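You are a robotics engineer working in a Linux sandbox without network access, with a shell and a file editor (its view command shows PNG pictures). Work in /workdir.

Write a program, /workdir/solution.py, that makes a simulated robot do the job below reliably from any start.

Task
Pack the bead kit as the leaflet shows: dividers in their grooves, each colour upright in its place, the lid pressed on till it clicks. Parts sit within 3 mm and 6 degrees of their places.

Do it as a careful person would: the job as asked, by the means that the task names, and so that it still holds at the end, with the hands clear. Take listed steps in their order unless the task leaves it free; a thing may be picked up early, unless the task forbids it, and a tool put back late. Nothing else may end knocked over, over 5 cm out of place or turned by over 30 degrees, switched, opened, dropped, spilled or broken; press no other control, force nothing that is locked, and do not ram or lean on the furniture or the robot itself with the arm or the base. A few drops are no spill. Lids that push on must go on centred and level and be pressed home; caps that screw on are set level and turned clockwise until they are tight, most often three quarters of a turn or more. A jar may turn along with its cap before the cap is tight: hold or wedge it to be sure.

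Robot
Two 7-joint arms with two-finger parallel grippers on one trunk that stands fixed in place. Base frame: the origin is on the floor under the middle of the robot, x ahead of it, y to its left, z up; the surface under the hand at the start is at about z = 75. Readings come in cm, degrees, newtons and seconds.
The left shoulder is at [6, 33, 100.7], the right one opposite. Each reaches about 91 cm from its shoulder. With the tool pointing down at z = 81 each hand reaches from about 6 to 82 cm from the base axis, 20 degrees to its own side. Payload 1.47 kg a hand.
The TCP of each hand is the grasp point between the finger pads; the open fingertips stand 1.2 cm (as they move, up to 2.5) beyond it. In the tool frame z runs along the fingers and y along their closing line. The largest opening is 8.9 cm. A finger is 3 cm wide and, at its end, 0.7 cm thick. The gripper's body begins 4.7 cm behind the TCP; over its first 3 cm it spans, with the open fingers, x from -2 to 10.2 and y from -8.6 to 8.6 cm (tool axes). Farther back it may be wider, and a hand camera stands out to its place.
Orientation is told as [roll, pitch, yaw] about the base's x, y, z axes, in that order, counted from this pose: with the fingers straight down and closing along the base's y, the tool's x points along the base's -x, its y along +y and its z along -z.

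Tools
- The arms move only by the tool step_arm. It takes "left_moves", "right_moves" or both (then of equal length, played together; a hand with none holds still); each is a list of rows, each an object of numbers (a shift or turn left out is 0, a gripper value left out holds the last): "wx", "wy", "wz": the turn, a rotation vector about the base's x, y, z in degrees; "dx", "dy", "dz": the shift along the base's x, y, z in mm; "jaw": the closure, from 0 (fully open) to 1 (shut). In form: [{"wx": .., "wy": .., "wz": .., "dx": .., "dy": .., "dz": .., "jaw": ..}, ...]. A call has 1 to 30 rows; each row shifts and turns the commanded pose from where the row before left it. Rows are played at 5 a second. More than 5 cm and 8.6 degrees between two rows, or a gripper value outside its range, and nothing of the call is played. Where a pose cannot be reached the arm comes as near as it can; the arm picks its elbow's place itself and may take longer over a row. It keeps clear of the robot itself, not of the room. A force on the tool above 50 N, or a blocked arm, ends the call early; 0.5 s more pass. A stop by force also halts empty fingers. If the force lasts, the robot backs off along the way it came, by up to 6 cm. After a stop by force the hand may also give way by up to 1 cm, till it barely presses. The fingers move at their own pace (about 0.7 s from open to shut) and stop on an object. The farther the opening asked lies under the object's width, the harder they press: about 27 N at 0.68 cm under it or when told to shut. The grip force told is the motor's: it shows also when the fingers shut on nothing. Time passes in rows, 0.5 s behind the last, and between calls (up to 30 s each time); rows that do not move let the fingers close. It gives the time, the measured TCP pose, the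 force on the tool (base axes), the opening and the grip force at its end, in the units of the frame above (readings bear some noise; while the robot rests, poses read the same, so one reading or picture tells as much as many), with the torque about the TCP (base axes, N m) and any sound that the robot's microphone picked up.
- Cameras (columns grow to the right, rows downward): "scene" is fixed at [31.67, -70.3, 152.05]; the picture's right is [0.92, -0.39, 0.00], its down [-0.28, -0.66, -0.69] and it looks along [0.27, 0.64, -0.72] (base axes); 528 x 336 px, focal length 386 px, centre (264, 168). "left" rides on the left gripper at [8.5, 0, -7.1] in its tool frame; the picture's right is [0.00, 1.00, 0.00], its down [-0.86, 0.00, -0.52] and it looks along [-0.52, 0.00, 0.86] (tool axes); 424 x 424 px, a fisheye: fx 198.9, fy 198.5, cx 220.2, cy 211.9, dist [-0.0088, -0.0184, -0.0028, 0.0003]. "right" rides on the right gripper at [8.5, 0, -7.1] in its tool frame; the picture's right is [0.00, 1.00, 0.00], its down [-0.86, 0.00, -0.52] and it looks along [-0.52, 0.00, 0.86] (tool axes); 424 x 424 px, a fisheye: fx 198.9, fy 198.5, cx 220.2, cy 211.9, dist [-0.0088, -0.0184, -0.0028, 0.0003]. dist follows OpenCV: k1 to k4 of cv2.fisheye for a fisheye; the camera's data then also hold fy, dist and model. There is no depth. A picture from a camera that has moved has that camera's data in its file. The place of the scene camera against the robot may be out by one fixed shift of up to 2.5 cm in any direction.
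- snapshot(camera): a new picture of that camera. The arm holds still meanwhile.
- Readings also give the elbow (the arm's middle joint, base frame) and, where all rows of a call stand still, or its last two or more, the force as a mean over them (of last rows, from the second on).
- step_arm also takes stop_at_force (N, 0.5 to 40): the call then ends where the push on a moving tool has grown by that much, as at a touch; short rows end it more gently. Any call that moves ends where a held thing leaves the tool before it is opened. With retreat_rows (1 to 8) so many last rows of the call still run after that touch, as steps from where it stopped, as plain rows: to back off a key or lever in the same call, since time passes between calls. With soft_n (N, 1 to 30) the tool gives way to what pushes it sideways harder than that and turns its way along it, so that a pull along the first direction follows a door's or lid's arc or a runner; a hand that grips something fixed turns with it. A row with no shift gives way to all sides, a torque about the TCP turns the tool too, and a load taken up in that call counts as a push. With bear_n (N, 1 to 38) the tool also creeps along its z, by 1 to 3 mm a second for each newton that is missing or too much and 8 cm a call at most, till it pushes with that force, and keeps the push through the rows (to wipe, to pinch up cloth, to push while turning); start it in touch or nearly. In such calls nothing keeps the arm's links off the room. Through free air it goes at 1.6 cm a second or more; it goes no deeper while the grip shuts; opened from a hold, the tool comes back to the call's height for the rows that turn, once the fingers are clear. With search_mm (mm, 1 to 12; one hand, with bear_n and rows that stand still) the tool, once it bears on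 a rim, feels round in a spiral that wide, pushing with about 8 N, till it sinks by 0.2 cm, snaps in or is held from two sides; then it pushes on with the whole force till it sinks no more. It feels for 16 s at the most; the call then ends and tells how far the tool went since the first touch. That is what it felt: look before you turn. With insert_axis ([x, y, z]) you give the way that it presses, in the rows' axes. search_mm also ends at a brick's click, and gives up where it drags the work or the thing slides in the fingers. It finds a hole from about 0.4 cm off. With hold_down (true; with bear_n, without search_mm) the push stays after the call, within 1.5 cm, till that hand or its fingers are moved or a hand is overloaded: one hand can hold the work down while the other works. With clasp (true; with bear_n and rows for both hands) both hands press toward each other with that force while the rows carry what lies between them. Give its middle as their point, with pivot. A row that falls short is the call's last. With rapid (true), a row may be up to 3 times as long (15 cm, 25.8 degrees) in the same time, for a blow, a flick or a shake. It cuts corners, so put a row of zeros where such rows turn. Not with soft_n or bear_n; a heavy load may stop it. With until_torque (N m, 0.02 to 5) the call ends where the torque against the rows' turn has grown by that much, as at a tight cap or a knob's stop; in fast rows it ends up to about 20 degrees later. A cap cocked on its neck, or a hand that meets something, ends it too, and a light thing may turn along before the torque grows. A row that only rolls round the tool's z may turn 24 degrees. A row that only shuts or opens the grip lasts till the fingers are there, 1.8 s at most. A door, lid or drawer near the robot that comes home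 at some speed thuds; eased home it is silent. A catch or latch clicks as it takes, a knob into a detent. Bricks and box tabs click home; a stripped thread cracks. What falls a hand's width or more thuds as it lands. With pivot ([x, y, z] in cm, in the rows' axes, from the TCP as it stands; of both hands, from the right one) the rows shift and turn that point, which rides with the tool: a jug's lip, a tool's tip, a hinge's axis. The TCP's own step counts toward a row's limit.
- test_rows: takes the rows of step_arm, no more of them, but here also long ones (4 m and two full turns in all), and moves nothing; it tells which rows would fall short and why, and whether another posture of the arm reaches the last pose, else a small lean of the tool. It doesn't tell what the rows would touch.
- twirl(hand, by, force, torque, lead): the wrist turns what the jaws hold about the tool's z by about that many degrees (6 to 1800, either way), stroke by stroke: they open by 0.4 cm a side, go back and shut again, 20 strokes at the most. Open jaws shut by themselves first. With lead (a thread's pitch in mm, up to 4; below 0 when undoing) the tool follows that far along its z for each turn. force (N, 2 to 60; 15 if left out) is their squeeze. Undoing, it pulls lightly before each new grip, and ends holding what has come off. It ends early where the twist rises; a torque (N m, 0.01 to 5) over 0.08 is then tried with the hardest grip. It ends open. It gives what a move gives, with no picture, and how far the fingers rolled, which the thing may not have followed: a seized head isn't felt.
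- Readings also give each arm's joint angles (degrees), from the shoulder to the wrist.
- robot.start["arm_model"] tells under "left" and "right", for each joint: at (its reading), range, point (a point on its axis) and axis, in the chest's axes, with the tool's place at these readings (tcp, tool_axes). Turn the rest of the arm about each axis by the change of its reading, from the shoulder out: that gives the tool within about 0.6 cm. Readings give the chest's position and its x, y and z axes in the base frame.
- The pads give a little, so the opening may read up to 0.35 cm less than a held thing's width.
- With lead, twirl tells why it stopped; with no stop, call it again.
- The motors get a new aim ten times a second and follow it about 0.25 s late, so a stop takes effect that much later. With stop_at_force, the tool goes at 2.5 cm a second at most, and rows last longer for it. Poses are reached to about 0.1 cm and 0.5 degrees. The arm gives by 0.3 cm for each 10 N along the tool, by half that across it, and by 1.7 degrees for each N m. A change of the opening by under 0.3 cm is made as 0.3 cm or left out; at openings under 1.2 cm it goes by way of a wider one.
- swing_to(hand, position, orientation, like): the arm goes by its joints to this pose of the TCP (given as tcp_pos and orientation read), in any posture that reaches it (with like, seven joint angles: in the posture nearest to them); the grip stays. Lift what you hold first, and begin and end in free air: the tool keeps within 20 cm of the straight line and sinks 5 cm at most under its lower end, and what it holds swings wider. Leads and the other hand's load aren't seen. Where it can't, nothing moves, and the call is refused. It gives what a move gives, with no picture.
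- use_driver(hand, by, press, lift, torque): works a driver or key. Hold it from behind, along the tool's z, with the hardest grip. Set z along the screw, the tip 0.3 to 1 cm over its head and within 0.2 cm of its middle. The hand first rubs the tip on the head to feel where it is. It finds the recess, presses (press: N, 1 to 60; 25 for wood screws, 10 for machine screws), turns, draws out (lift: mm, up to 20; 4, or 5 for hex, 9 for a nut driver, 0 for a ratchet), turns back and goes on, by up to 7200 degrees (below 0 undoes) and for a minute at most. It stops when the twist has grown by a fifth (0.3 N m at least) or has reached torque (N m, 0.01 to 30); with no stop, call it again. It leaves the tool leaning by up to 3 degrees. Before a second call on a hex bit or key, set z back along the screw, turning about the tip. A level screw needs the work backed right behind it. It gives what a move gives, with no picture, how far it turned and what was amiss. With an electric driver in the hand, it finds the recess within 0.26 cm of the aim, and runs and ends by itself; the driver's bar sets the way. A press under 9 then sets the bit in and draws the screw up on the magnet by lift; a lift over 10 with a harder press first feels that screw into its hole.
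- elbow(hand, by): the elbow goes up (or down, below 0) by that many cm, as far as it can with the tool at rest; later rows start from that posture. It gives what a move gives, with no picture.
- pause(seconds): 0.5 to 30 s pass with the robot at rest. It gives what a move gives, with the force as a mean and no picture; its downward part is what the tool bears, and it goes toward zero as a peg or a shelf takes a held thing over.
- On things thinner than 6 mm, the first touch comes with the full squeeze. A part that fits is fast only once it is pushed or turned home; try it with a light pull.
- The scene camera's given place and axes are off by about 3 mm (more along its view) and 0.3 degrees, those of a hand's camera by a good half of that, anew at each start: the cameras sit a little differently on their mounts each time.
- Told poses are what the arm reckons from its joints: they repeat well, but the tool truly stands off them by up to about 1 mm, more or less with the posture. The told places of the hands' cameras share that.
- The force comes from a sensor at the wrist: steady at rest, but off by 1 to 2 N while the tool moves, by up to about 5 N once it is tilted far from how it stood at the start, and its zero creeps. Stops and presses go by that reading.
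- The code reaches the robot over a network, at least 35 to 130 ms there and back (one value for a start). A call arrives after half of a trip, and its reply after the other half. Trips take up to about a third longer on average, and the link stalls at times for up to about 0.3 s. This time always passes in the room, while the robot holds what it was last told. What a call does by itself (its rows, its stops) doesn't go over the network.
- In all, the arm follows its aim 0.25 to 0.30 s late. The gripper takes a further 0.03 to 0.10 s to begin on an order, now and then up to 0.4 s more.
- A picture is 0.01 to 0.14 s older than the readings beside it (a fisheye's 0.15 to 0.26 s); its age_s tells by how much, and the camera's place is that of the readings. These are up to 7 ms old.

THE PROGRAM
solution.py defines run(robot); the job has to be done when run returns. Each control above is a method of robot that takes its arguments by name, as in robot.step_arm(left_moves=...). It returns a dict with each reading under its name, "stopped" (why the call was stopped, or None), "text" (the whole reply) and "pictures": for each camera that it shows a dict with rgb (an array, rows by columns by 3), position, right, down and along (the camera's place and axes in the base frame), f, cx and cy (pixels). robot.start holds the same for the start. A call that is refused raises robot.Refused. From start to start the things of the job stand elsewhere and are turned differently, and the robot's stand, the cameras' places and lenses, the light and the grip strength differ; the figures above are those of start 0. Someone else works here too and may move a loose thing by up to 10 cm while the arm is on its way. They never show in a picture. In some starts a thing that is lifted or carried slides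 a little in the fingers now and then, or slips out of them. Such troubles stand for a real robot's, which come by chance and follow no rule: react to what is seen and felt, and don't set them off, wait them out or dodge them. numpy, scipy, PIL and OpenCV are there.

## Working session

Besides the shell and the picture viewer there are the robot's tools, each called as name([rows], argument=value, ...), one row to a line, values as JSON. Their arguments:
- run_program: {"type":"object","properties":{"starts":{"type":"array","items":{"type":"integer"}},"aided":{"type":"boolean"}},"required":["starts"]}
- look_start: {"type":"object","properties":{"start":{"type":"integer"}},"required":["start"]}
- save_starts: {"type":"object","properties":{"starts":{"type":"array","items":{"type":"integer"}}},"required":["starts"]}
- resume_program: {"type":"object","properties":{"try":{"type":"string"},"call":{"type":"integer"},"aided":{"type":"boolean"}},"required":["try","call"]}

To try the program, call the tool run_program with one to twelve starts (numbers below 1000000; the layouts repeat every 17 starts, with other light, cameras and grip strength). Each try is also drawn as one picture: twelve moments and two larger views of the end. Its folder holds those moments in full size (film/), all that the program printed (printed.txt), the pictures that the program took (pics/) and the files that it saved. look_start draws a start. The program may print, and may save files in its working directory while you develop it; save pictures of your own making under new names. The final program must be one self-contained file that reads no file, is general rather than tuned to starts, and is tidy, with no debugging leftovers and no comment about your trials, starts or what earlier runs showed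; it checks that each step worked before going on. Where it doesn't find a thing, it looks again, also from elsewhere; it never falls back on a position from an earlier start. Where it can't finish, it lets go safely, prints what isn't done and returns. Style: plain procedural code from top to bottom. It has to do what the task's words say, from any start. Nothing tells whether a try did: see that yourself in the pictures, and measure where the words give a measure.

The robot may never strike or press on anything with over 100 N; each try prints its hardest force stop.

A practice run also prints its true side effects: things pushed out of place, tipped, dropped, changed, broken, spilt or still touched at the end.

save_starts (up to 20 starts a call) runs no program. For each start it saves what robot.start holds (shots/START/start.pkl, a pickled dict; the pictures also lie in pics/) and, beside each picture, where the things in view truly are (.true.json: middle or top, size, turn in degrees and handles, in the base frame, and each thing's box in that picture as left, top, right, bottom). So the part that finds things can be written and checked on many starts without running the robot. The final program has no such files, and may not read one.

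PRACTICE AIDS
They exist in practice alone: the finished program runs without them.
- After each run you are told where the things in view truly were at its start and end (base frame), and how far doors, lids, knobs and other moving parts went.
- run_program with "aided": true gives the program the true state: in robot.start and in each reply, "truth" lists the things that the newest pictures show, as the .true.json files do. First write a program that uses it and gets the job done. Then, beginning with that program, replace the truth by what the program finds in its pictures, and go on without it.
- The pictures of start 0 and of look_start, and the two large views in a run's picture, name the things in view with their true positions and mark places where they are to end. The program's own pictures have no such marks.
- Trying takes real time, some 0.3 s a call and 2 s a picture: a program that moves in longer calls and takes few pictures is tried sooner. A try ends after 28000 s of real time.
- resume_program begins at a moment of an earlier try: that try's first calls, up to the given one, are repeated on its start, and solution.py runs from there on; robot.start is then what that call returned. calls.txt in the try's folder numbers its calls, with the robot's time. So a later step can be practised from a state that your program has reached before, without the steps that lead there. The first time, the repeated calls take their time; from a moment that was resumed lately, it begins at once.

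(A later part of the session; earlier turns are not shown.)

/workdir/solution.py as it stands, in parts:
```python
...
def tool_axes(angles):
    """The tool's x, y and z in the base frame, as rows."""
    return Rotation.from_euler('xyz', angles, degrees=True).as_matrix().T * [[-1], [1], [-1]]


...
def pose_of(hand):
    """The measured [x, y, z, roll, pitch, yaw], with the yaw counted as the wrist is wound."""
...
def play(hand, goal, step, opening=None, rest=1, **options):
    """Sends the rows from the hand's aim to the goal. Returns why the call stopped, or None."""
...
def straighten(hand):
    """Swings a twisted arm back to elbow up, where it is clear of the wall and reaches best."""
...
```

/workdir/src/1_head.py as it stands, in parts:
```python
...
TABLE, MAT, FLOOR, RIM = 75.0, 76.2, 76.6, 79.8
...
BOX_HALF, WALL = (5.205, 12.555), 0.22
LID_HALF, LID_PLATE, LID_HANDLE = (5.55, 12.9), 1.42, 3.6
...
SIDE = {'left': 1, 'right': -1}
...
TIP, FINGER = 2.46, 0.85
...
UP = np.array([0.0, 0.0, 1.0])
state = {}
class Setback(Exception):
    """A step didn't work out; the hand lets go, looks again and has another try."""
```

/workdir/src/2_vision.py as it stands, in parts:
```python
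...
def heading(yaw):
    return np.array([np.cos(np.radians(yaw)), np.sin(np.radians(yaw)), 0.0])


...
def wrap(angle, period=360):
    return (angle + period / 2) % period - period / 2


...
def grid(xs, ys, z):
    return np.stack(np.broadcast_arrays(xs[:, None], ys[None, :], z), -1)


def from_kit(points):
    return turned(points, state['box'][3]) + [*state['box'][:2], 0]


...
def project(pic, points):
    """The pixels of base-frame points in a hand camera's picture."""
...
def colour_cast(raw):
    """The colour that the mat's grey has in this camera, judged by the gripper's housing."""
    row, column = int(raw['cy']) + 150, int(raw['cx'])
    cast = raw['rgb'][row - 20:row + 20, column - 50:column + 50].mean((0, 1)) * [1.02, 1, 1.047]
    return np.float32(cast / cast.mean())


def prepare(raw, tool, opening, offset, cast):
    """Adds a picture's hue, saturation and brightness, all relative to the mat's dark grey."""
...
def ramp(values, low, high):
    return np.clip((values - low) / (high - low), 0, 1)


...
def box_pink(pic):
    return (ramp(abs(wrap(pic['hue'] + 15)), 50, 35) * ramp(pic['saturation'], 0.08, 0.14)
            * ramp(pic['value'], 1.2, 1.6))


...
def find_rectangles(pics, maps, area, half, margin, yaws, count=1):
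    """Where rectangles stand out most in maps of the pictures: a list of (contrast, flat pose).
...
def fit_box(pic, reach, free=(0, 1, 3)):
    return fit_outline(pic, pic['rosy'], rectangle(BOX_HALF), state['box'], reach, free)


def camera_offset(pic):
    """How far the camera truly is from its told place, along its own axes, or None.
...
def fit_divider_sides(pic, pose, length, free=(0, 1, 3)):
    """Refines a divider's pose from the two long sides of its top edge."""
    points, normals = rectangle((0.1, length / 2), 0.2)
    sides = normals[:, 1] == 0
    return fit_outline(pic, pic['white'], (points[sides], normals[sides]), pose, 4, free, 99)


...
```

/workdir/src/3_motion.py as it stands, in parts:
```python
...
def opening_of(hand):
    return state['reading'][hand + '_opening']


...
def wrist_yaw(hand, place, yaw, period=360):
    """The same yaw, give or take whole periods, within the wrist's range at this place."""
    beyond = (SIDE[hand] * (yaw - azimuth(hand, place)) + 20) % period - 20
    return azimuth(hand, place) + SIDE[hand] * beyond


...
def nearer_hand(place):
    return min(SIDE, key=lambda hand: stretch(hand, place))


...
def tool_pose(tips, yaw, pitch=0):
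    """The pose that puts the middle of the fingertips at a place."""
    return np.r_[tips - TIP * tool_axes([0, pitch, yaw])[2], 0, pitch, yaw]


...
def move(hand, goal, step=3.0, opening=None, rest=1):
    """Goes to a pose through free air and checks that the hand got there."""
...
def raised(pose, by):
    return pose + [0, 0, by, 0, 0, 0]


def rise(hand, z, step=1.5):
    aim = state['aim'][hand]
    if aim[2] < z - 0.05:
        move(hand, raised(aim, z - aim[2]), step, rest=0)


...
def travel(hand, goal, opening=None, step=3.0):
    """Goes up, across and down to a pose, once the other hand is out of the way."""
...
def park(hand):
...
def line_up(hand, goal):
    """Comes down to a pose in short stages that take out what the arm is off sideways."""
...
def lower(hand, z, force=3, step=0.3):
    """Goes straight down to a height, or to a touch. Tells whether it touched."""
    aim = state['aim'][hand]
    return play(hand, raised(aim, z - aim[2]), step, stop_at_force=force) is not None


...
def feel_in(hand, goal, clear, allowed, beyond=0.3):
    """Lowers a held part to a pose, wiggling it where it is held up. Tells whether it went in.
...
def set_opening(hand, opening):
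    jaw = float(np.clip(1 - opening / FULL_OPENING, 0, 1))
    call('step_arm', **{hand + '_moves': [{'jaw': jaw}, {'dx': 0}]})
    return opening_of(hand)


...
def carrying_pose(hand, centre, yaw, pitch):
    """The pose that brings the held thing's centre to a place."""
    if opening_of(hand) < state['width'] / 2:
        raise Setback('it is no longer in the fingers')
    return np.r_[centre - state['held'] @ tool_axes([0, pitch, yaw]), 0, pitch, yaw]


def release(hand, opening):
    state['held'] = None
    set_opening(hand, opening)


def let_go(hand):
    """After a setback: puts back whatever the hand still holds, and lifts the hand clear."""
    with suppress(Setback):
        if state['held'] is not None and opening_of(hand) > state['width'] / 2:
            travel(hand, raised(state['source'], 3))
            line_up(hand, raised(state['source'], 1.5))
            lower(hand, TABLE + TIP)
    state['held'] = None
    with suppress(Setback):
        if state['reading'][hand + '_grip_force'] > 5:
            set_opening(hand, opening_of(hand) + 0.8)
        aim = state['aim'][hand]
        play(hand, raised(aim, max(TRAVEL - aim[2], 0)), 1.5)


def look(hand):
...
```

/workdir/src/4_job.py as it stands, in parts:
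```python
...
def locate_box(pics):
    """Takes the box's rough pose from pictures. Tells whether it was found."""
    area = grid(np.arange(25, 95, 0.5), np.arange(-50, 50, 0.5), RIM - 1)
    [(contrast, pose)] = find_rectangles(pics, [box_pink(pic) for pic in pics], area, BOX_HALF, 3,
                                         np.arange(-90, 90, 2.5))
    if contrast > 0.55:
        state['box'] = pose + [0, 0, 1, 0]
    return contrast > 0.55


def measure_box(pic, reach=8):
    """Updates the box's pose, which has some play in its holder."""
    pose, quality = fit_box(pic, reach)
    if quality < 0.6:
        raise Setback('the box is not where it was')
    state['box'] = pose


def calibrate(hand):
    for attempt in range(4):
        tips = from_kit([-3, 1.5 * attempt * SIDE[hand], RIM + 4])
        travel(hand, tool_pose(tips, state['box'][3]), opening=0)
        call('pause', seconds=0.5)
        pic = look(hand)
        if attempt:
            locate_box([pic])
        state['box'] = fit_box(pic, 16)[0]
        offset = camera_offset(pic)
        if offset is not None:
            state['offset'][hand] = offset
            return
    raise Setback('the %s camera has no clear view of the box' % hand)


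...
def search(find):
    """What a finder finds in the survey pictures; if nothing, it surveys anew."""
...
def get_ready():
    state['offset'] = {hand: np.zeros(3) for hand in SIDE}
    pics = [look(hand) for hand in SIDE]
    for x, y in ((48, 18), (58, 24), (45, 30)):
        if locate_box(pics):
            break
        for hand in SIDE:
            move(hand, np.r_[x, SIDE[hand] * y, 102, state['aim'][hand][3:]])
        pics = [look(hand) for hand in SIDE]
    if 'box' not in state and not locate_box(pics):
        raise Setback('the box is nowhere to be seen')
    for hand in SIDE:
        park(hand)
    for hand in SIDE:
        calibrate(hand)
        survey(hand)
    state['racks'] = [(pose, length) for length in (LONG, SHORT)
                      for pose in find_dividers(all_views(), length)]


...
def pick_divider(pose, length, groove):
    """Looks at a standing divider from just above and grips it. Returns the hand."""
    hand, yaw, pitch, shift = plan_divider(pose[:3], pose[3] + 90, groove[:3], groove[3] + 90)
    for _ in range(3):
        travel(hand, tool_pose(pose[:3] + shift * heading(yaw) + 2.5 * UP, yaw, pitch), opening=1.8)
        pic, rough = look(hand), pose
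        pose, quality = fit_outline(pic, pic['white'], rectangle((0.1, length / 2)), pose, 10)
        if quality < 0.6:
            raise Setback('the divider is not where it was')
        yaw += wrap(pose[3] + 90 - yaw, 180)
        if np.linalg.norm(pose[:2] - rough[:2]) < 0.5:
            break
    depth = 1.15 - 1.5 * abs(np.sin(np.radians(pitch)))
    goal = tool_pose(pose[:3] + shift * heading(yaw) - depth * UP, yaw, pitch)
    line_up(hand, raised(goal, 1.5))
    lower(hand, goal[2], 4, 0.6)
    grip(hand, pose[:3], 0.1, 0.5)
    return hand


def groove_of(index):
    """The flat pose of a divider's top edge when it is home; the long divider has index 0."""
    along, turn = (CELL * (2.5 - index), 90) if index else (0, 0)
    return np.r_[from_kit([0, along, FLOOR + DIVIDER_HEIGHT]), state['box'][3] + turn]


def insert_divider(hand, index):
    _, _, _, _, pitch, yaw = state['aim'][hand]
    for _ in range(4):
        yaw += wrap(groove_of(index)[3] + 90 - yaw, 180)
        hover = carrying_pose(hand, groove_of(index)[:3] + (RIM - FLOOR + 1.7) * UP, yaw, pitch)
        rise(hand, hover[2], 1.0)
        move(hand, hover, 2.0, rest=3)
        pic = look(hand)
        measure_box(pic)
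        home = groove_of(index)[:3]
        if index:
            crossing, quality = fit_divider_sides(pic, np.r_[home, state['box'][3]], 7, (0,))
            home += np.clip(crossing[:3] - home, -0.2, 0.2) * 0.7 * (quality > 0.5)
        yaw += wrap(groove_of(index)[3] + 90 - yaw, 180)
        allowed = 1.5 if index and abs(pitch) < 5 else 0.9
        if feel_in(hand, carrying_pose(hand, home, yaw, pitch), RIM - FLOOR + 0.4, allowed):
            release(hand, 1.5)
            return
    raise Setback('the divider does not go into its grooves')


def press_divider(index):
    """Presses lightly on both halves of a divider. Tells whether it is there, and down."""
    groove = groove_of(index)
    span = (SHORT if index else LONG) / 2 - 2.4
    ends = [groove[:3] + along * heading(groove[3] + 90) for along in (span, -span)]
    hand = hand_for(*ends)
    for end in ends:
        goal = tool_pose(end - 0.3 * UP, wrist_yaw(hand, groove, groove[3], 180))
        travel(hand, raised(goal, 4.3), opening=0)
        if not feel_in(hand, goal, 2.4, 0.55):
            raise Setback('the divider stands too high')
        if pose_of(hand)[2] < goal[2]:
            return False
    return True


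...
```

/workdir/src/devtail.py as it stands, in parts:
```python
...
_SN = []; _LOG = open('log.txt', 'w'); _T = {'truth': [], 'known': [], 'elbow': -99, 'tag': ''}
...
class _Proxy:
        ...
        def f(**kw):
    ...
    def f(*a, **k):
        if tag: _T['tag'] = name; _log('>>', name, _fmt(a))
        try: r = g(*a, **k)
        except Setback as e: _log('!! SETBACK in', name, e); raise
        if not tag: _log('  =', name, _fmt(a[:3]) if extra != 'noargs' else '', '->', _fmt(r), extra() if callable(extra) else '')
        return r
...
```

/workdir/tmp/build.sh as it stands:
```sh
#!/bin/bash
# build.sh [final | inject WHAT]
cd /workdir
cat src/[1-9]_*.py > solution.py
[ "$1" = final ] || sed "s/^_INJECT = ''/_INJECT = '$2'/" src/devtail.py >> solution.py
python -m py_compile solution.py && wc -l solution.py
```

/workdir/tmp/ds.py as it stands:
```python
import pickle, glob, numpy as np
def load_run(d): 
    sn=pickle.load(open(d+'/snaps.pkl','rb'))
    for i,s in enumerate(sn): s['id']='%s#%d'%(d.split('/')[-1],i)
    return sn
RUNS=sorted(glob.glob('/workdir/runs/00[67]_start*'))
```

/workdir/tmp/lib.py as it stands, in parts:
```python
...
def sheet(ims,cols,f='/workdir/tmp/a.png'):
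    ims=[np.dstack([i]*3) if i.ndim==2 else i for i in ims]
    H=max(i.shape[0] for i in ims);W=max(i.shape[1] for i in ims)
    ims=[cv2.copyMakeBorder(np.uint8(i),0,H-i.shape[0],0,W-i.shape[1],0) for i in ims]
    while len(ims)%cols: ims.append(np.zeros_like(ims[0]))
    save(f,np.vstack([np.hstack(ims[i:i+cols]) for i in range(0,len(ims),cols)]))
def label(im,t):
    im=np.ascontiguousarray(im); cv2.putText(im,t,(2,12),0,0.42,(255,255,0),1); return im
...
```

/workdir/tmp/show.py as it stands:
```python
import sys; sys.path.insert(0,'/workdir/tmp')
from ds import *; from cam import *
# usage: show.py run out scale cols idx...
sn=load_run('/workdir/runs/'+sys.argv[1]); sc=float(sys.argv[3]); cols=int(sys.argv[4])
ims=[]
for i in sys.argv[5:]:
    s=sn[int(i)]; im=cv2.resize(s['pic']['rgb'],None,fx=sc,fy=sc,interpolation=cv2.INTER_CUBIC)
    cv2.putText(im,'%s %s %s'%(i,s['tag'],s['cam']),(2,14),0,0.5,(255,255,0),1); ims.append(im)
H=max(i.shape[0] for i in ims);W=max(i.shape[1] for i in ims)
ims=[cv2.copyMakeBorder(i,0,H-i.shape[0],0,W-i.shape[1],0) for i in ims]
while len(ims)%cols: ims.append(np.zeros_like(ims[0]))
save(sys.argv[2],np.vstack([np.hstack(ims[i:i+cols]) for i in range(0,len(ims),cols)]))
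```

View /workdir/tmp/a.png

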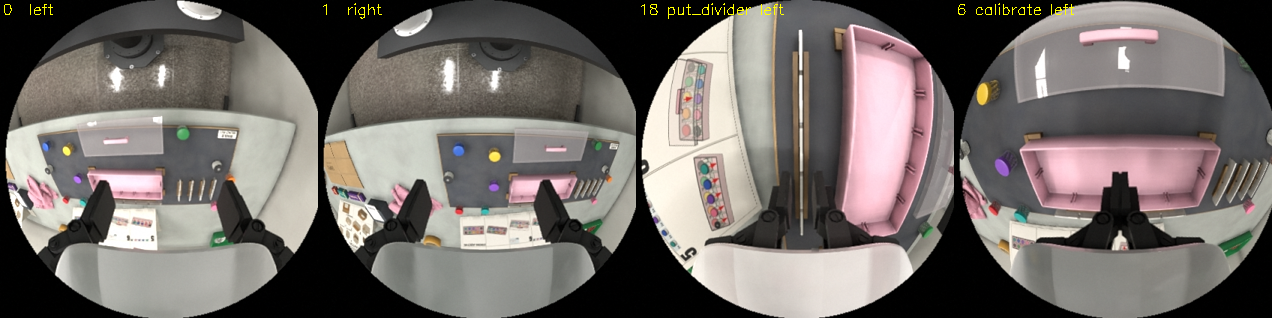

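```bash
cd /workdir/tmp; cat > t46.py <<'E'
import re,glob,sys,numpy as np
# long divider: vision errors and touch heights
A=lambda s:np.array(s.replace(',',' ').split(),float)
for d in sorted(sum([glob.glob('/workdir/runs/'+a+'_*') for a in sys.argv[1:]],[])):
    L=open(d+'/log.txt').read(); T=A(re.search(r'TRUTH long divider \[([^\]]*)\]',L)[1])
    blk=[b for b in L.split('>> put_divider (0)')[1:] if '>> feel_in' in b.split('= plan_divider')[-1].split('>> put_divider')[0] and '= plan_divider' in b.split('>> put_divider')[0]][0]
    ins=blk.split('= plan_divider')[1].split('>> press_divider')[0]; pre,post=ins.split('>> feel_in')[:2]
    fits=[A(x) for x in re.findall(r'fit_outline +-> \(\[([^\]]*)\]',pre)]
    goal=A(re.search(r'\[([^\]]*)\]',post)[1])
    P=[(A(m[0]),A(m[1]),m[2]) for m in re.findall(r'\d+ [lr] \[([^\]]*)\] \[([^\]]*)\] F.*j7 \S+(.*)',post)]
    t=[p for p in P[3:] if 'TOUCH' in p[2]]
    tr=re.findall(r'TRUTH long divider \[([^\]]*)\] (\S+) (\S+)',pre)
    h=re.search(r'-> \((\w)',ins)[1]
    print(d[-11:],h,'div',(fits[-2][[0,1,3]]-[T[0],T[1],0]).round(2).tolist(),'box',(fits[-1][[0,1,3]]-[T[0]-9.5,T[1],0]).round(2).tolist(),'arm',np.r_[(P[2][0]-goal[:3])[:2],P[2][1][:2]-goal[3:5],(P[2][1][2]-goal[5]+180)%360-180].round(2).tolist(),'h',[round(float(p[0][2]-goal[2]),1) for p in t],tr[-1][1:] if tr else '')
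E
python t46.py 023 025 026 027
```

```text
023_start17 r div [-0.08, 0.05, -0.38] box [-0.09, 0.09, -0.38] arm [-0.04, 0.01, 0.1, 0.4, 0.28] h [2.2] ('-90.0', '0')
023_start20 r div [0.02, -0.08, -0.28] box [0.01, -0.03, -0.32] arm [0.09, 0.06, -0.3, 0.0, 0.02] h [0.0] ('-90.0', '0')
023_start24 r div [-0.11, -0.15, 0.07] box [-0.07, -0.09, 0.04] arm [0.03, -0.06, -0.1, 0.1, -0.04] h [-0.0] ('-90.0', '0')
023_start26 r div [0.04, -0.16, 0.17] box [0.03, -0.1, 0.16] arm [0.0, 0.01, 0.0, -0.1, -0.16] h [0.0] ('-90.0', '0')
023_start27 r div [0.22, 0.19, -0.17] box [0.22, 0.24, -0.16] arm [-0.06, -0.02, -0.3, 0.0, -0.24] h [2.0] ('-90.0', '0')
023_start30 r div [-0.21, 0.2, -0.2] box [-0.2, 0.2, -0.13] arm [0.04, -0.05, 0.0, -0.1, -0.27] h [1.9] ('-90.0', '0')
023_start31 r div [-0.14, -0.03, -0.16] box [-0.17, 0.02, -0.12] arm [-0.01, 0.03, -0.2, -0.2, -0.08] h [2.0] ('-90.0', '0')
023_start32 r div [0.09, 0.03, -0.18] box [0.1, 0.09, -0.2] arm [0.02, 0.05, -0.2, 0.4, -0.3] h [1.8] ('-90.0', '1')
023_start33 r div [0.22, -0.19, -0.09] box [0.23, -0.13, -0.08] arm [0.08, 0.01, -0.3, -0.2, 0.08] h [2.2] ('-90.0', '0')
025_start43 r div [0.03, -0.19, -0.03] box [0.02, -0.15, -0.04] arm [0.01, 0.02, 0.2, 0.4, -0.26] h [0.0] ('-90.0', '0')
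025_start44 r div [-0.22, 0.15, -0.23] box [-0.24, 0.16, -0.25] arm [0.09, 0.0, -0.4, -0.1, -0.05] h [2.0, 1.0, -0.1] ('-90.0', '0')
025_start45 l div [0.11, 0.02, -0.19] box [0.12, -0.05, -0.18] arm [0.0, 0.06, 0.1, -0.2, 0.18] h [-0.0] ('-90.0', '0')
026_start46 r div [0.24, -0.29, 0.02] box [0.26, -0.23, -0.02] arm [0.01, 0.03, 0.2, -0.1, -0.18] h [2.1, 0.9] ('-90.0', '1')
026_start53 l div [-0.07, 0.09, 0.02] box [-0.08, 0.05, 0.03] arm [0.03, 0.04, 0.1, 0.0, -0.03] h [0.0] ('-90.0', '0')
026_start57 l div [-0.06, 0.04, -0.47] box [-0.08, -0.01, -0.43] arm [0.0, 0.0, 0.1, 0.0, 0.23] h [-0.0] ('-90.0', '0')
027_start18 r div [-0.13, -0.01, -0.12] box [-0.16, 0.07, -0.18] arm [0.03, 0.02, -0.1, 0.2, 0.08] h [-0.0] ('-90.0', '0')
027_start19 l div [0.1, 0.13, -0.21] box [0.12, 0.07, -0.19] arm [-0.05, -0.06, 0.3, -0.3, 0.49] h [0.0] ('-90.0', '0')
027_start21 r div [0.08, -0.2, 0.08] box [0.08, -0.15, 0.11] arm [0.02, -0.01, 0.2, -0.1, 0.09] h [2.1, -0.0] ('-90.0', '0')
027_start22 l div [-0.03, 0.14, 0.01] box [-0.01, 0.06, -0.0] arm [0.02, -0.02, 0.3, -0.1, -0.2] h [0.0] ('-90.0', '0')
027_start23 l div [-0.02, -0.04, 0.01] box [0.0, -0.05, -0.02] arm [0.09, -0.01, 0.0, 0.2, -0.08] h [-0.0] ('-90.0', '1')Traceback (most recent call last):
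  File "/workdir/tmp/t46.py", line 6, in <module>
    blk=[b for b in L.split('>> put_divider (0)')[1:] if '>> feel_in' in b.split('= plan_divider')[-1].split('>> put_divider')[0] and '= plan_divider' in b.split('>> put_divider')[0]][0]
        ~~~~~~~~~~~~~~~~~~~~~~~~~~~~~~~~~~~~~~~~~~~~~~~~~~~~~~~~~~~~~~~~~~~~~~~~~~~~~~~~~~~~~~~~~~~~~~~~~~~~~~~~~~~~~~~~~~~~~~~~~~~~~~~~~~~~~~~~~~~~~~~~~~~~~~~~~~~~~~~~~~~~~~~~~~~~~~~^^^
IndexError: list index out of range
```

```bash
cd /workdir/tmp
grep -E "left the tool|TRUTH short" ../runs/027_start25/log.txt | cut -c1-120 | tail -8; python - <<'E'
from lib import *
sn=load_run('/workdir/runs/027_start25')
k=[i for i,s in enumerate(sn) if any('short' in t['name'] and t.get('tilt',0)>30 for t in s['truth'])]
print(k[:12]); 
ims=[]
for i in k[:8]:
    s=sn[i]; p=s['pic']; p['axes']=np.array([p['right'],p['down'],p['along']]); t=[t for t in s['truth'] if 'short' in t['name'] and t.get('tilt',0)>30][0]
    u=project(p,np.array(t['centre'])).astype(int); w=70
    im=cv2.copyMakeBorder(p['rgb'],w,w,w,w,0)[u[1]:u[1]+2*w,u[0]:u[0]+2*w]
    ims.append(label(cv2.resize(im,(300,300),interpolation=cv2.INTER_CUBIC),str(i)))
print(t); sheet(ims,4)
E
```

```text
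     TRUTH short divider [59.0, 12.3, 77.6] 0.0 0
   158 l [62.08, 27.51, 83.6] [0.2, -0.4, 0.3] F [0.4, -0.1, 0.6] op 0.0 ey 35.7 j3 23.8 j7 -164.3  stopped in row 5 (le
     TRUTH short divider [58.9, 7.3, 82.5] 0.0 0
     TRUTH short divider [59.0, 7.3, 77.6] 0.0 0
     TRUTH short divider [59.0, 2.5, 82.5] 0.0 0
     TRUTH short divider [59.0, 2.5, 77.6] 0.0 0
   309 l [61.44, 27.99, 84.79] [0.0, -0.1, -0.5] F [-0.5, -0.6, 0.2] op 0.0 ey 36.49 j3 28.1 j7 -164.9  stopped in row 4
     TRUTH short divider [61.8, 31.0, 77.0] 0.0 90
[34, 35, 36, 37, 38, 39, 40, 41, 42, 43, 44, 45]
{'name': 'short divider', 'centre': [61.8, 31.0, 77.0], 'size': [9.7, 0.2, 2.0], 'yaw': 0.0, 'tilt': 90, 'foot_top_z': [76.9, 77.1]}
```

View /workdir/tmp/a.png

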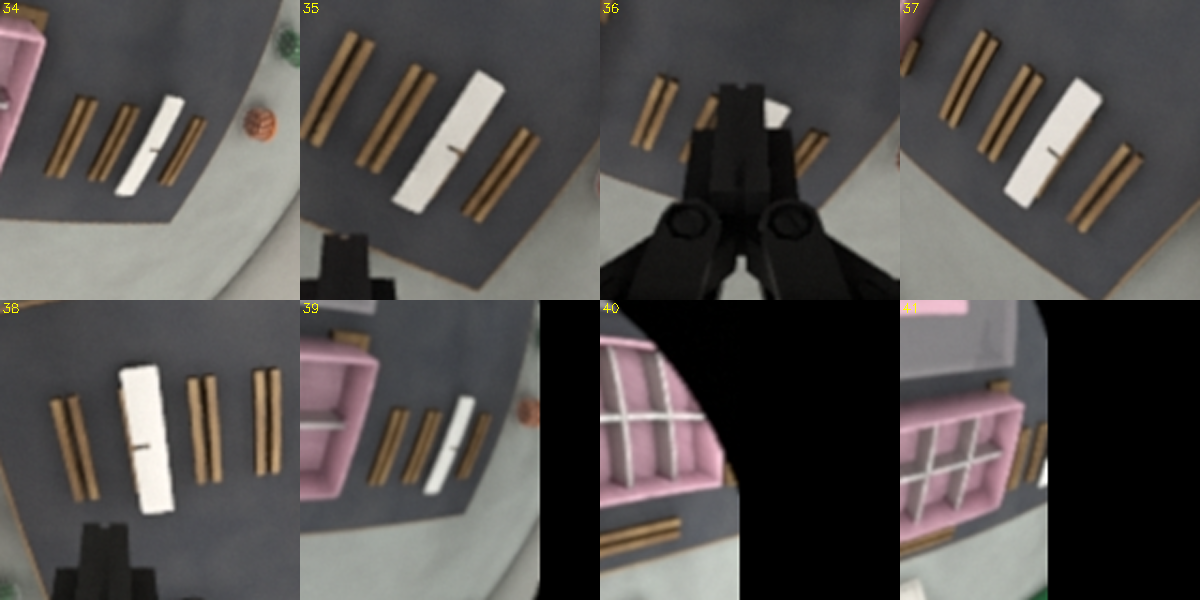

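```bash
cd /workdir; python - <<'E'
p='src/4_job.py'; s=open(p).read()
def rep(a,b):
    global s
    assert s.count(a)==1,(a,s.count(a)); s=s.replace(a,b)
rep('''    """Takes the box's rough pose from pictures. Tells whether it was found."""
    area = grid(np.arange(25, 95, 0.5), np.arange(-50, 50, 0.5), RIM - 1)
    [(contrast, pose)] = find_rectangles(pics, [box_pink(pic) for pic in pics], area, BOX_HALF, 3,
                                         np.arange(-90, 90, 2.5))
    if contrast > 0.55:
        state['box'] = pose + [0, 0, 1, 0]
    return contrast > 0.55
''','''    """Takes the box's rough pose from where pink lies on dark. Tells whether it was found."""
    area = grid(np.arange(25, 95, 0.5), np.arange(-50, 50, 0.5), RIM - 1)
    maps = [np.maximum(box_pink(pic), 0.6 * ramp(pic['value'], 1.5, 1.9)) for pic in pics]
    [(contrast, pose)] = find_rectangles(pics, maps, area, BOX_HALF, 3, np.arange(-90, 90, 2.5))
    if contrast > 0.55:
        state['box'] = pose + [0, 0, 1, 0]
    return contrast > 0.55
''')
rep('''        pic = look(hand)
        if attempt:
            locate_box([pic])
        state['box'] = fit_box(pic, 16)[0]
        offset = camera_offset(pic)
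        if offset is not None:
            state['offset'][hand] = offset
            return
''','''        pic = look(hand)
        state['box'] = fit_box(pic, 16)[0]
        offset = camera_offset(pic)
        if offset is not None:
            state['offset'][hand] = offset
            return measure_box(look(hand), 16)
        locate_box([pic])
''')
rep('''    pics = [look(hand) for hand in SIDE]
    for x, y in ((48, 18), (58, 24), (45, 30)):
        if locate_box(pics):
            break
        for hand in SIDE:
            move(hand, np.r_[x, SIDE[hand] * y, 102, state['aim'][hand][3:]])
        pics = [look(hand) for hand in SIDE]
    if 'box' not in state and not locate_box(pics):
        raise Setback('the box is nowhere to be seen')
    for hand in SIDE:
        park(hand)
''','''    state.pop('box', None)
    pics = [look(hand) for hand in SIDE]
    for hand in SIDE:
        park(hand)
    for hand, x, y in (('left', 53, 4), ('right', 58, -12), ('left', 48, 20), ('right', 45, -20)):
        travel(hand, np.array([x, y, 100, 0, 0, 0.0]), opening=0)
        pics.append(look(hand))
        if locate_box(pics):
            break
    else:
        raise Setback('the box is nowhere to be seen')
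''')
rep("depth = 1.15 - 1.5 *","depth = 0.97 - 1.5 *")
a=s.index("def insert_divider"); b=s.index("def press_divider")
s=s[:a]+'''def insert_divider(hand, index):
    _, _, _, _, pitch, yaw = state['aim'][hand]
    yaw += wrap(groove_of(index)[3] + 90 - yaw, 180)
    hover = carrying_pose(hand, groove_of(index)[:3] + (RIM - FLOOR + 1.7) * UP, yaw, pitch)
    rise(hand, hover[2], 1.0)
    move(hand, hover, 2.0, rest=3)
    pic = look(hand)
    measure_box(pic)
    yaw += wrap(groove_of(index)[3] + 90 - yaw, 180)
    home = groove_of(index)[:3]
    if index:
        crossing, quality = fit_divider_sides(pic, np.r_[home, state['box'][3]], 7, (0,))
        home += np.clip(crossing[:3] - home, -0.2, 0.2) * 0.7 * (quality > 0.5)
    else:
        home += 0.05 * heading(yaw)
    allowed = 1.5 if index and abs(pitch) < 5 else 0.9
    if not feel_in(hand, carrying_pose(hand, home, yaw, pitch), RIM - FLOOR + 0.4, allowed):
        raise Setback('the divider does not go into its grooves')
    release(hand, 1.5)


'''+s[b:]
open(p,'w').write(s)
p='src/3_motion.py'; s=open(p).read()
rep('''def let_go(hand):
    """After a setback: puts back whatever the hand still holds, and lifts the hand clear."""
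    with suppress(Setback):
        if state['held'] is not None and opening_of(hand) > state['width'] / 2:
            travel(hand, raised(state['source'], 3))
            line_up(hand, raised(state['source'], 1.5))
            lower(hand, TABLE + TIP)
''','''def let_go(hand):
    """After a setback: puts back whatever the hand still holds, and lifts the hand clear."""
    with suppress(Setback):
        if state['held'] is not None and opening_of(hand) > state['width'] / 2:
            travel(hand, raised(state['source'], 3))
            feel_in(hand, state['source'], 1.5, 0.4, 1.5)
''')
open(p,'w').write(s)
E
cd tmp; cat > t47.py <<'E'
# box finder on start pictures: best and second best contrast
from lib import *
import os
from multiprocessing import Pool
cv2.setNumThreads(1)
def one(d):
    sn=load_run(d); state.pop('box',None)
    pics=[prepare(s['pic'],np.r_[s['pos'],s['ori']],s['op'],np.zeros(3),colour_cast(s['pic'])) for s in sn[:2]]
    true=[s for s in sn if s['tag']=='survey'][-1]['box']
    area = grid(np.arange(25, 95, 0.5), np.arange(-50, 50, 0.5), RIM - 1); out=d[-7:]
    for w in (0,0.6):
        maps = [np.maximum(box_pink(pic), w * ramp(pic['value'], 1.5, 1.9)) for pic in pics]
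        F=find_rectangles(pics, maps, area, BOX_HALF, 3, np.arange(-90, 90, 2.5),3)
        out+=' | '+' '.join(('T%.2f(%.1f)'%(c,np.linalg.norm(p[:2]-true[:2])) if np.linalg.norm(p[:2]-true[:2])<4 else '%.2f'%c) for c,p in F)
    return out
if __name__=='__main__':
    D=[d for pat in sys.argv[1:] for d in sorted(glob.glob('/workdir/runs/'+pat)) if os.path.exists(d+'/snaps.pkl')]
    with Pool(2) as p:
        for o in p.imap(one,D): print(o)
E
python t47.py '02[3567]_*'; grep -n "" ../runs/027_start25/calls.txt | awk '$0 ~ /30[0-9]\.|31[0-9]\.|32[0-9]\.|33[0-9]\./' | cut -c1-100 | head -30
```

```text
start17 | T0.86(0.4) 0.24 0.19 | T0.82(0.4) 0.39 0.38
start20 | T0.97(0.4) 0.40 0.27 | T0.96(0.4) 0.44 0.40
start24 | T0.98(0.1) 0.53 0.25 | T0.97(0.1) 0.40 0.33
start26 | T0.98(0.2) 0.56 0.26 | T0.97(0.5) 0.42 0.35
start27 | T0.80(0.6) 0.22 0.18 | T0.88(0.6) 0.36 0.34
start30 | T0.95(0.2) 0.58 0.29 | T0.94(0.2) 0.43 0.34
start31 | T0.97(0.6) 0.36 0.26 | T0.96(0.3) 0.43 0.40
start32 | T0.95(0.6) 0.56 0.27 | T0.94(0.6) 0.42 0.34
start33 | T0.97(0.5) 0.57 0.29 | T0.97(0.5) 0.39 0.35
start43 | T0.98(0.1) 0.55 0.22 | T0.98(0.1) 0.40 0.36
start44 | T0.97(0.6) 0.22 0.18 | T0.97(0.6) 0.36 0.34
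start45 | T0.89(0.0) 0.71 0.42 | T0.89(0.0) 0.52 0.40
start46 | T0.82(0.3) 0.24 0.16 | T0.81(0.3) 0.43 0.38
start53 | T0.95(0.1) 0.66 0.30 | T0.94(0.1) 0.43 0.42
start57 | T0.95(0.1) 0.55 0.25 | T0.95(0.1) 0.39 0.35
start18 | T0.71(0.1) 0.25 0.17 | T0.84(0.1) 0.35 0.34
start19 | T0.89(0.1) 0.65 0.26 | T0.93(0.1) 0.43 0.42
start21 | T0.98(0.5) 0.22 0.10 | T0.97(0.5) 0.37 0.32
start22 | T0.96(0.3) 0.71 0.43 | T0.95(0.3) 0.52 0.36
start23 | T0.98(0.2) 0.67 0.37 | T0.97(0.2) 0.52 0.33
start25 | T0.98(0.6) 0.70 0.30 | T0.98(0.6) 0.45 0.40
start28 | 0.73 T0.69(0.6) 0.40 | T0.81(0.6) 0.52 0.40
start29 | T0.90(0.4) 0.23 0.19 | T0.88(0.4) 0.43 0.36
198:198 300.1 s step_arm
199:199 300.2 s snapshot
200:200 301.6 s step_arm
201:201 302.6 s step_arm
202:202 303.6 s step_arm
203:203 305.1 s step_arm
204:204 306.3 s step_arm
205:205 308.1 s step_arm
206:206 309.3 s step_arm
207:207 310.6 s step_arm
208:208 311.6 s step_arm
209:209 315.0 s step_arm
210:210 316.2 s step_arm
211:211 317.3 s step_arm
212:212 318.3 s step_arm
213:213 321.1 s step_arm
214:214 322.5 s step_arm
215:215 325.7 s step_arm
216:216 325.8 s snapshot
217:217 328.1 s step_arm
218:218 328.2 s snapshot
219:219 330.2 s step_arm
220:220 330.3 s snapshot
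221:221 332.5 s step_arm
222:222 332.6 s snapshot
223:223 336.8 s step_arm
224:224 336.9 s snapshot
```

```bash
cd /workdir; python - <<'E'
p='src/4_job.py'; s=open(p).read()
s=s.replace("contrast > 0.55","contrast > 0.65"); open(p,'w').write(s)
E
cat > tmp/exp.sh <<'E'
#!/bin/bash
# exp.sh FILE [inject] : dev build whose job is FILE's experiment(robot)
cd /workdir; tmp/build.sh inject $2 >/dev/null
cat >> solution.py <<'X'
def _run(robot):
    state.clear()
    state.update(robot=robot, reading=robot.start, views={}, busy=None, held=None, taken=[], mount={}, cast={}, packed=set(), loose=[], missed=[], stale=False, lid=None)
    state['aim'] = {hand: pose_of(hand) for hand in SIDE}; state['offset'] = {hand: np.zeros(3) for hand in SIDE}
    experiment(robot)
X
cat $1 >> solution.py; python -m py_compile solution.py
E
chmod +x tmp/exp.sh; cat > tmp/e1.py <<'E'
def experiment(robot):
    for hand in SIDE: park(hand); straighten(hand)
    for yl,yr in ((0,-180),(180,0)):
        s=1 if yl==0 else -1
        C=np.array([50,0,95.0]); rl=-45*s; rr=-45*s
        zl=tool_axes([rl,0,yl])[2]; zr=tool_axes([rr,0,yr])[2]
        try:
            move('left',np.r_[50,20,95,0,0,yl],opening=2.0); move('right',np.r_[50,-20,95,0,0,yr],opening=2.0)
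            move('left',np.r_[C-TIP*zl,rl,0,yl])
            for sep in (9,7.5,6.5,5.5,4.8):
                g=np.r_[C+[s*sep,0,0]-TIP*zr,rr,0,yr]; pre=g.copy(); pre[:3]-=6*zr
                move('right',pre)
                st=play('right',g,0.6,stop_at_force=5)
                print(yl,sep,st,(pose_of('right')-g).round(2),state['reading']['left_joint angles'],state['reading']['right_joint angles'],state['reading']['left_elbow'])
                state['aim']['right']=pose_of('right'); look('right'); look('left')
                move('right',pre)
            move('right',np.r_[50,-20,95,0,0,yr]); move('left',np.r_[50,20,95,0,0,yl])
        except Setback as e: print('setback',e,state['reading']['text'][:600]); return
E
tmp/exp.sh tmp/e1.py
```

```text
(no output)
```

resume_program(try="027_start25", call=215, aided=true)

```text
start 25: the program ran to its end; ended at 421 s after 62 calls; force stops 0; side effects: none; picture: runs/028_start25/film.png
truly, at the start (base frame, cm): long divider middle [68.5, 5.0, 77.2], turned -90.0 degrees; short divider middle [62.0, 23.5, 77.2], turned 0.0 degrees; short divider middle [62.0, 27.5, 77.2], turned 0.0 degrees; short divider middle [62.0, 31.5, 77.2], turned 0.0 degrees; short divider middle [62.0, 35.5, 77.2], turned 0.0 degrees; pony bead pack middle [67.4, -30.0, 77.7], turned -136.0 degrees; pony bead pack middle [58.0, 44.8, 76.6], turned 2.0 degrees; pony bead pack middle [63.8, -15.4, 77.7], turned 169.0 degrees; pony bead pack middle [49.7, 44.7, 76.6], turned 177.0 degrees; elastic cord reel middle [48.0, -19.2, 77.7], turned -93.0 degrees; elastic cord reel middle [45.9, 29.4, 77.7], turned -56.0 degrees; pony bead pack middle [35.9, 20.7, 76.6], turned 95.0 degrees; pony bead pack middle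 [56.5, -14.1, 77.7], turned 171.0 degrees; pony bead pack middle [59.0, -22.3, 77.7], turned -74.0 degrees; pony bead pack middle [67.3, -22.0, 77.7], turned 96.0 degrees; bead kit lid middle [45.8, 5.0, 78.0], turned -90.0 degrees
truly, at the end (base frame, cm): long divider middle [59.0, 4.9, 77.6], turned -90.0 degrees; short divider middle [59.0, 12.2, 77.6], turned 0.0 degrees; short divider middle [59.0, 7.3, 77.6], turned 0.0 degrees; short divider middle [59.0, 2.4, 77.6], turned 0.0 degrees; short divider middle [61.8, 31.0, 77.0], turned 0.0 degrees; pony bead pack middle [67.4, -30.0, 77.7], turned -136.0 degrees; pony bead pack middle [58.0, 44.8, 76.6], turned 2.0 degrees; pony bead pack middle [63.8, -15.4, 77.7], turned 169.0 degrees; pony bead pack middle [49.7, 44.7, 76.6], turned 177.0 degrees; elastic cord reel middle [48.0, -19.2, 77.7], turned -93.0 degrees; elastic cord reel middle [45.9, 29.4, 77.7], turned -56.0 degrees; pony bead pack middle [35.9, 20.7, 76.6], turned 95.0 degrees; pony bead pack middle [56.5, -14.1, 77.7], turned 171.0 degrees; pony bead pack middle [59.0, -22.3, 77.7], turned -74.0 degrees; pony bead pack middle [67.3, -22.0, 77.7], turned 96.0 degrees; bead kit lid middle [45.8, 5.0, 78.0], turned -90.0 degrees
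0 9 None [ 0.02  0.07 -0.02  0.2   0.2   0.1 ] [-56.2, 32.1, 87.2, 125.7, 15.3, 32.2, -167.2] [2.5, 20.2, 18.4, 102.6, 47.4, 52.1, -9.4] [19.07, 43.2, 125.42]
0 7.5 None [-0.03  0.04 -0.03 -0.2  -0.4  -0.  ] [-56.2, 32.1, 87.2, 125.7, 15.2, 32.2, -167.2] [2.2, 17.7, 18.9, 106.0, 49.3, 51.8, -10.2] [19.09, 43.21, 125.41]
0 6.5 None [ 0.04 -0.   -0.06  0.    0.2  -0.1 ] [-56.2, 32.1, 87.2, 125.7, 15.2, 32.2, -167.2] [2.2, 15.8, 19.2, 108.6, 50.2, 50.8, -11.1] [19.1, 43.2, 125.41]
0 5.5 None [-0.03  0.11 -0.08 -0.1   0.2  -0.1 ] [-56.2, 32.1, 87.2, 125.7, 15.2, 32.2, -167.2] [2.2, 14.1, 19.5, 110.8, 51.2, 50.3, -11.7] [19.2, 43.19, 125.39]
0 4.8 None [ 0.04  0.07 -0.01  0.3  -0.2   0.1 ] [-56.2, 32.1, 87.3, 125.7, 15.2, 32.2, -167.2] [2.3, 13.1, 19.5, 111.8, 51.1, 50.7, -11.3] [19.2, 43.19, 125.39]
180 9 None [ 0.04 -0.02 -0.04  0.    0.   -0.1 ] [-95.8, -10.0, 115.1, 121.0, 65.9, 57.3, -18.6] [94.2, -24.8, -60.9, 142.0, 33.8, 29.5, -175.7] [11.5, 26.2, 129.21]
180 7.5 None [-0.01  0.04 -0.04  0.    0.   -0.1 ] [-95.8, -10.0, 115.1, 121.0, 65.9, 57.3, -18.6] [107.3, -36.9, -74.4, 140.9, 7.2, 25.7, -157.3] [11.5, 26.2, 129.21]
180 6.5 None [-0.02  0.05 -0.04 -0.4   0.    0.2 ] [-95.8, -10.1, 115.1, 121.0, 65.9, 57.3, -18.6] [109.4, -36.6, -76.7, 138.8, 6.6, 26.8, -157.5] [11.5, 26.2, 129.21]
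180 5.5 None [ 0.1   0.1  -0.06  0.1  -0.2   0.2 ] [-95.8, -10.1, 115.0, 120.9, 65.9, 57.4, -18.7] [112.3, -38.5, -79.9, 137.0, 3.2, 26.9, -156.1] [11.5, 26.2, 129.21]
180 4.8 None [-0.1  -0.   -0.07  0.2   0.2  -0.1 ] [-95.7, -10.1, 115.0, 121.0, 65.9, 57.4, -18.7] [113.1, -38.9, -81.0, 136.1, 2.7, 27.3, -155.6] [11.5, 26.2, 129.21]
elbow 43.2 time 421 pics 20
```

```bash
cd /workdir/tmp
python show.py 028_start25 a.png 0.75 4 4 5 14 15
```

```text
(no output)
```

View /workdir/tmp/a.png

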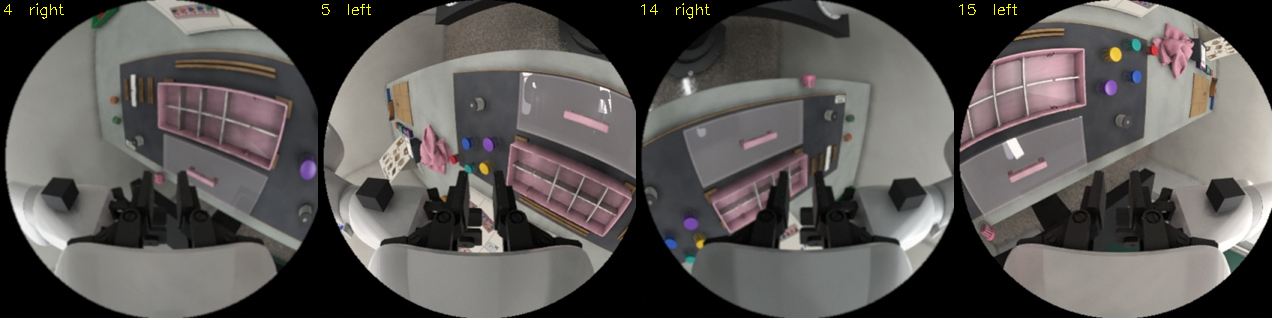

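```bash
cd /workdir
cat > tmp/e2.py <<'E'
def truth(hand):
    look(hand); T=[t for t in _SN[-1]['truth'] if 'short' in t['name'] and (t['tilt']>5 or abs(t['centre'][2]-77.6)>.2)]
    print('   T',[(t['centre'],t['yaw'],t['tilt']) for t in T],'op',opening_of(hand),pose_of(hand).round(2))
    return T[0] if T else None
def pinch(hand,tips,yaw):
    goal=tool_pose(tips,wrist_yaw(hand,tips,yaw))
    travel(hand,raised(goal,2.5),opening=3.0); line_up(hand,raised(goal,1.0))
    t=lower(hand,goal[2]-0.5,2); print('touch',t,pose_of(hand)[2]-TIP,state['reading'][hand+'_wrist_force'])
    print('op',set_opening(hand,0),state['reading'][hand+'_wrist_force'],pose_of(hand)[2]-TIP)
    rise(hand,85,1.0)
def lay(hand,tips,yaw):
    goal=tool_pose(tips,wrist_yaw(hand,tips,yaw))
    move(hand,raised(goal,85-goal[2]),2.0); move(hand,raised(goal,1.5),1.5); lower(hand,goal[2]-.5,2); set_opening(hand,2.8); rise(hand,86)
def experiment(robot):
    get_ready()
    pinch('left',np.array([61.8,31,77.0]),0); truth('left')
    lay('left',np.array([52,24,MAT]),0); t=truth('left')
    pinch('left',np.array(t['centre'])-5.35*heading(t['yaw']),t['yaw']); truth('left')
    lay('left',from_kit([-9.8,-5.35,MAT+LID_PLATE]),90); t=truth('left')
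    pinch('right',np.array(t['centre'])-5.35*heading(t['yaw']),t['yaw']); truth('right')
E
tmp/exp.sh tmp/e2.py
```

```text
(no output)
```

resume_program(try="027_start25", call=215, aided=true)

```text
start 25: the program crashed; ended at 409 s after 62 calls; force stops 0; side effects: none; picture: runs/029_start25/film.png
truly, at the start (base frame, cm): long divider middle [68.5, 5.0, 77.2], turned -90.0 degrees; short divider middle [62.0, 23.5, 77.2], turned 0.0 degrees; short divider middle [62.0, 27.5, 77.2], turned 0.0 degrees; short divider middle [62.0, 31.5, 77.2], turned 0.0 degrees; short divider middle [62.0, 35.5, 77.2], turned 0.0 degrees; pony bead pack middle [67.4, -30.0, 77.7], turned -136.0 degrees; pony bead pack middle [58.0, 44.8, 76.6], turned 2.0 degrees; pony bead pack middle [63.8, -15.4, 77.7], turned 169.0 degrees; pony bead pack middle [49.7, 44.7, 76.6], turned 177.0 degrees; elastic cord reel middle [48.0, -19.2, 77.7], turned -93.0 degrees; elastic cord reel middle [45.9, 29.4, 77.7], turned -56.0 degrees; pony bead pack middle [35.9, 20.7, 76.6], turned 95.0 degrees; pony bead pack middle [56.5, -14.1, 77.7], turned 171.0 degrees; pony bead pack middle [59.0, -22.3, 77.7], turned -74.0 degrees; pony bead pack middle [67.3, -22.0, 77.7], turned 96.0 degrees; bead kit lid middle [45.8, 5.0, 78.0], turned -90.0 degrees
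truly, at the end (base frame, cm): long divider middle [59.0, 4.9, 77.6], turned -90.0 degrees; short divider middle [59.0, 12.2, 77.6], turned 0.0 degrees; short divider middle [59.0, 7.3, 77.6], turned 0.0 degrees; short divider middle [59.0, 2.4, 77.6], turned 0.0 degrees; short divider middle [52.1, 23.4, 76.3], turned 3.0 degrees; pony bead pack middle [67.4, -30.0, 77.7], turned -136.0 degrees; pony bead pack middle [58.0, 44.8, 76.6], turned 2.0 degrees; pony bead pack middle [63.8, -15.4, 77.7], turned 169.0 degrees; pony bead pack middle [49.7, 44.7, 76.6], turned 177.0 degrees; elastic cord reel middle [48.0, -19.2, 77.7], turned -93.0 degrees; elastic cord reel middle [45.9, 29.4, 77.7], turned -56.0 degrees; pony bead pack middle [35.9, 20.7, 76.6], turned 95.0 degrees; pony bead pack middle [56.5, -14.1, 77.7], turned 171.0 degrees; pony bead pack middle [59.0, -22.3, 77.7], turned -74.0 degrees; pony bead pack middle [67.3, -22.0, 77.7], turned 96.0 degrees; bead kit lid middle [45.8, 5.0, 78.0], turned -90.0 degrees
touch False 76.52000000000001 [0.0, 0.2, 0.5]
op 2.01 [0.0, 3.4, 0.3] 76.57000000000001
   T [([61.8, 31.0, 83.0], 0.0, 90)] op 2.01 [61.85 30.97 85.02 -0.1  -0.1   0.1 ]
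   T [([52.0, 24.0, 76.3], 0.0, 90)] op 2.79 [52.04 24.02 85.95 -0.1  -0.1   0.2 ]
touch True 76.21000000000001 [0.0, 0.2, 0.3]
op 0.0 [0.0, 0.1, 0.4] 76.41000000000001
elbow 34.9 time 409 pics 19
Traceback (most recent call last):
  File "solution.py", line 1331, in run
    try: _run(_Proxy(robot))
         ~~~~^^^^^^^^^^^^^^^
  File "solution.py", line 1341, in _run
    experiment(robot)
    ~~~~~~~~~~^^^^^^^
  File "solution.py", line 1359, in experiment
    pinch('left',np.array(t['centre'])-5.35*heading(t['yaw']),t['yaw']); truth('left')
    ~~~~~^^^^^^^^^^^^^^^^^^^^^^^^^^^^^^^^^^^^^^^^^^^^^^^^^^^^^^^^^^^^^^
  File "solution.py", line 1351, in pinch
    rise(hand,85,1.0)
    ~~~~^^^^^^^^^^^^^
  File "solution.py", line 607, in rise
    move(hand, raised(aim, z - aim[2]), step, rest=0)
    ~~~~^^^^^^^^^^^^^^^^^^^^^^^^^^^^^^^^^^^^^^^^^^^^^
  File "solution.py", line 588, in move
    if play(hand, goal, step, opening, rest):
       ~~~~^^^^^^^^^^^^^^^^^^^^^^^^^^^^^^^^^
  File "solution.py", line 581, in play
    raise Setback('it slipped out of the fingers')
<run_path>.Setback: it slipped out of the fingers
```

```bash
cd /workdir; tail -12 runs/029_start25/calls.txt; tail -22 runs/029_start25/log.txt | grep -E "^   [0-9]" | cut -c1-110; python - <<'E'
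s=open('tmp/e2.py').read()
s=s[:s.index('def pinch')]+'''def pinch(hand,tips,yaw,force):
    goal=tool_pose(tips,wrist_yaw(hand,tips,yaw))
    travel(hand,raised(goal,2.5),opening=3.0); line_up(hand,raised(goal,1.0))
    t=lower(hand,goal[2]-0.5,2); print('touch',t,pose_of(hand)[2]-TIP,state['reading'][hand+'_wrist_force'])
    play(hand,state['aim'][hand],1,rest=4,bear_n=force); print(' bear',pose_of(hand)[2]-TIP,state['reading'][hand+'_wrist_force'])
    print(' op',set_opening(hand,0),state['reading'][hand+'_wrist_force'],pose_of(hand)[2]-TIP)
    state['aim'][hand][2]=pose_of(hand)[2]
    with suppress(Setback): rise(hand,85,1.0)
'''+s[s.index('def lay'):s.index('def experiment')]+'''def experiment(robot):
    state['box']=np.array([59,4.9,RIM,0]); state['busy']='left'; t=truth('left')
    for force,along in ((3,5.35),(6,5.35),(10,5.35),(3,0),(6,0)):
        pinch('left',np.array(t['centre'])-along*heading(t['yaw']),t['yaw'],force); t=truth('left')
        if opening_of('left')>.1: lay('left',np.array([52-along,24,MAT]),0)
        else: set_opening('left',3)
        t=truth('left')
'''
open('tmp/e3.py','w').write(s)
E
tmp/exp.sh tmp/e3.py
```

```text
266 395.5 s step_arm
267 396.7 s step_arm
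268 398.3 s step_arm
269 398.4 s snapshot
270 399.6 s step_arm
271 401.2 s step_arm
272 402.3 s step_arm
273 403.4 s step_arm
274 404.4 s step_arm
275 406.1 s step_arm
276 408.0 s step_arm
277 408.9 s step_arm
```

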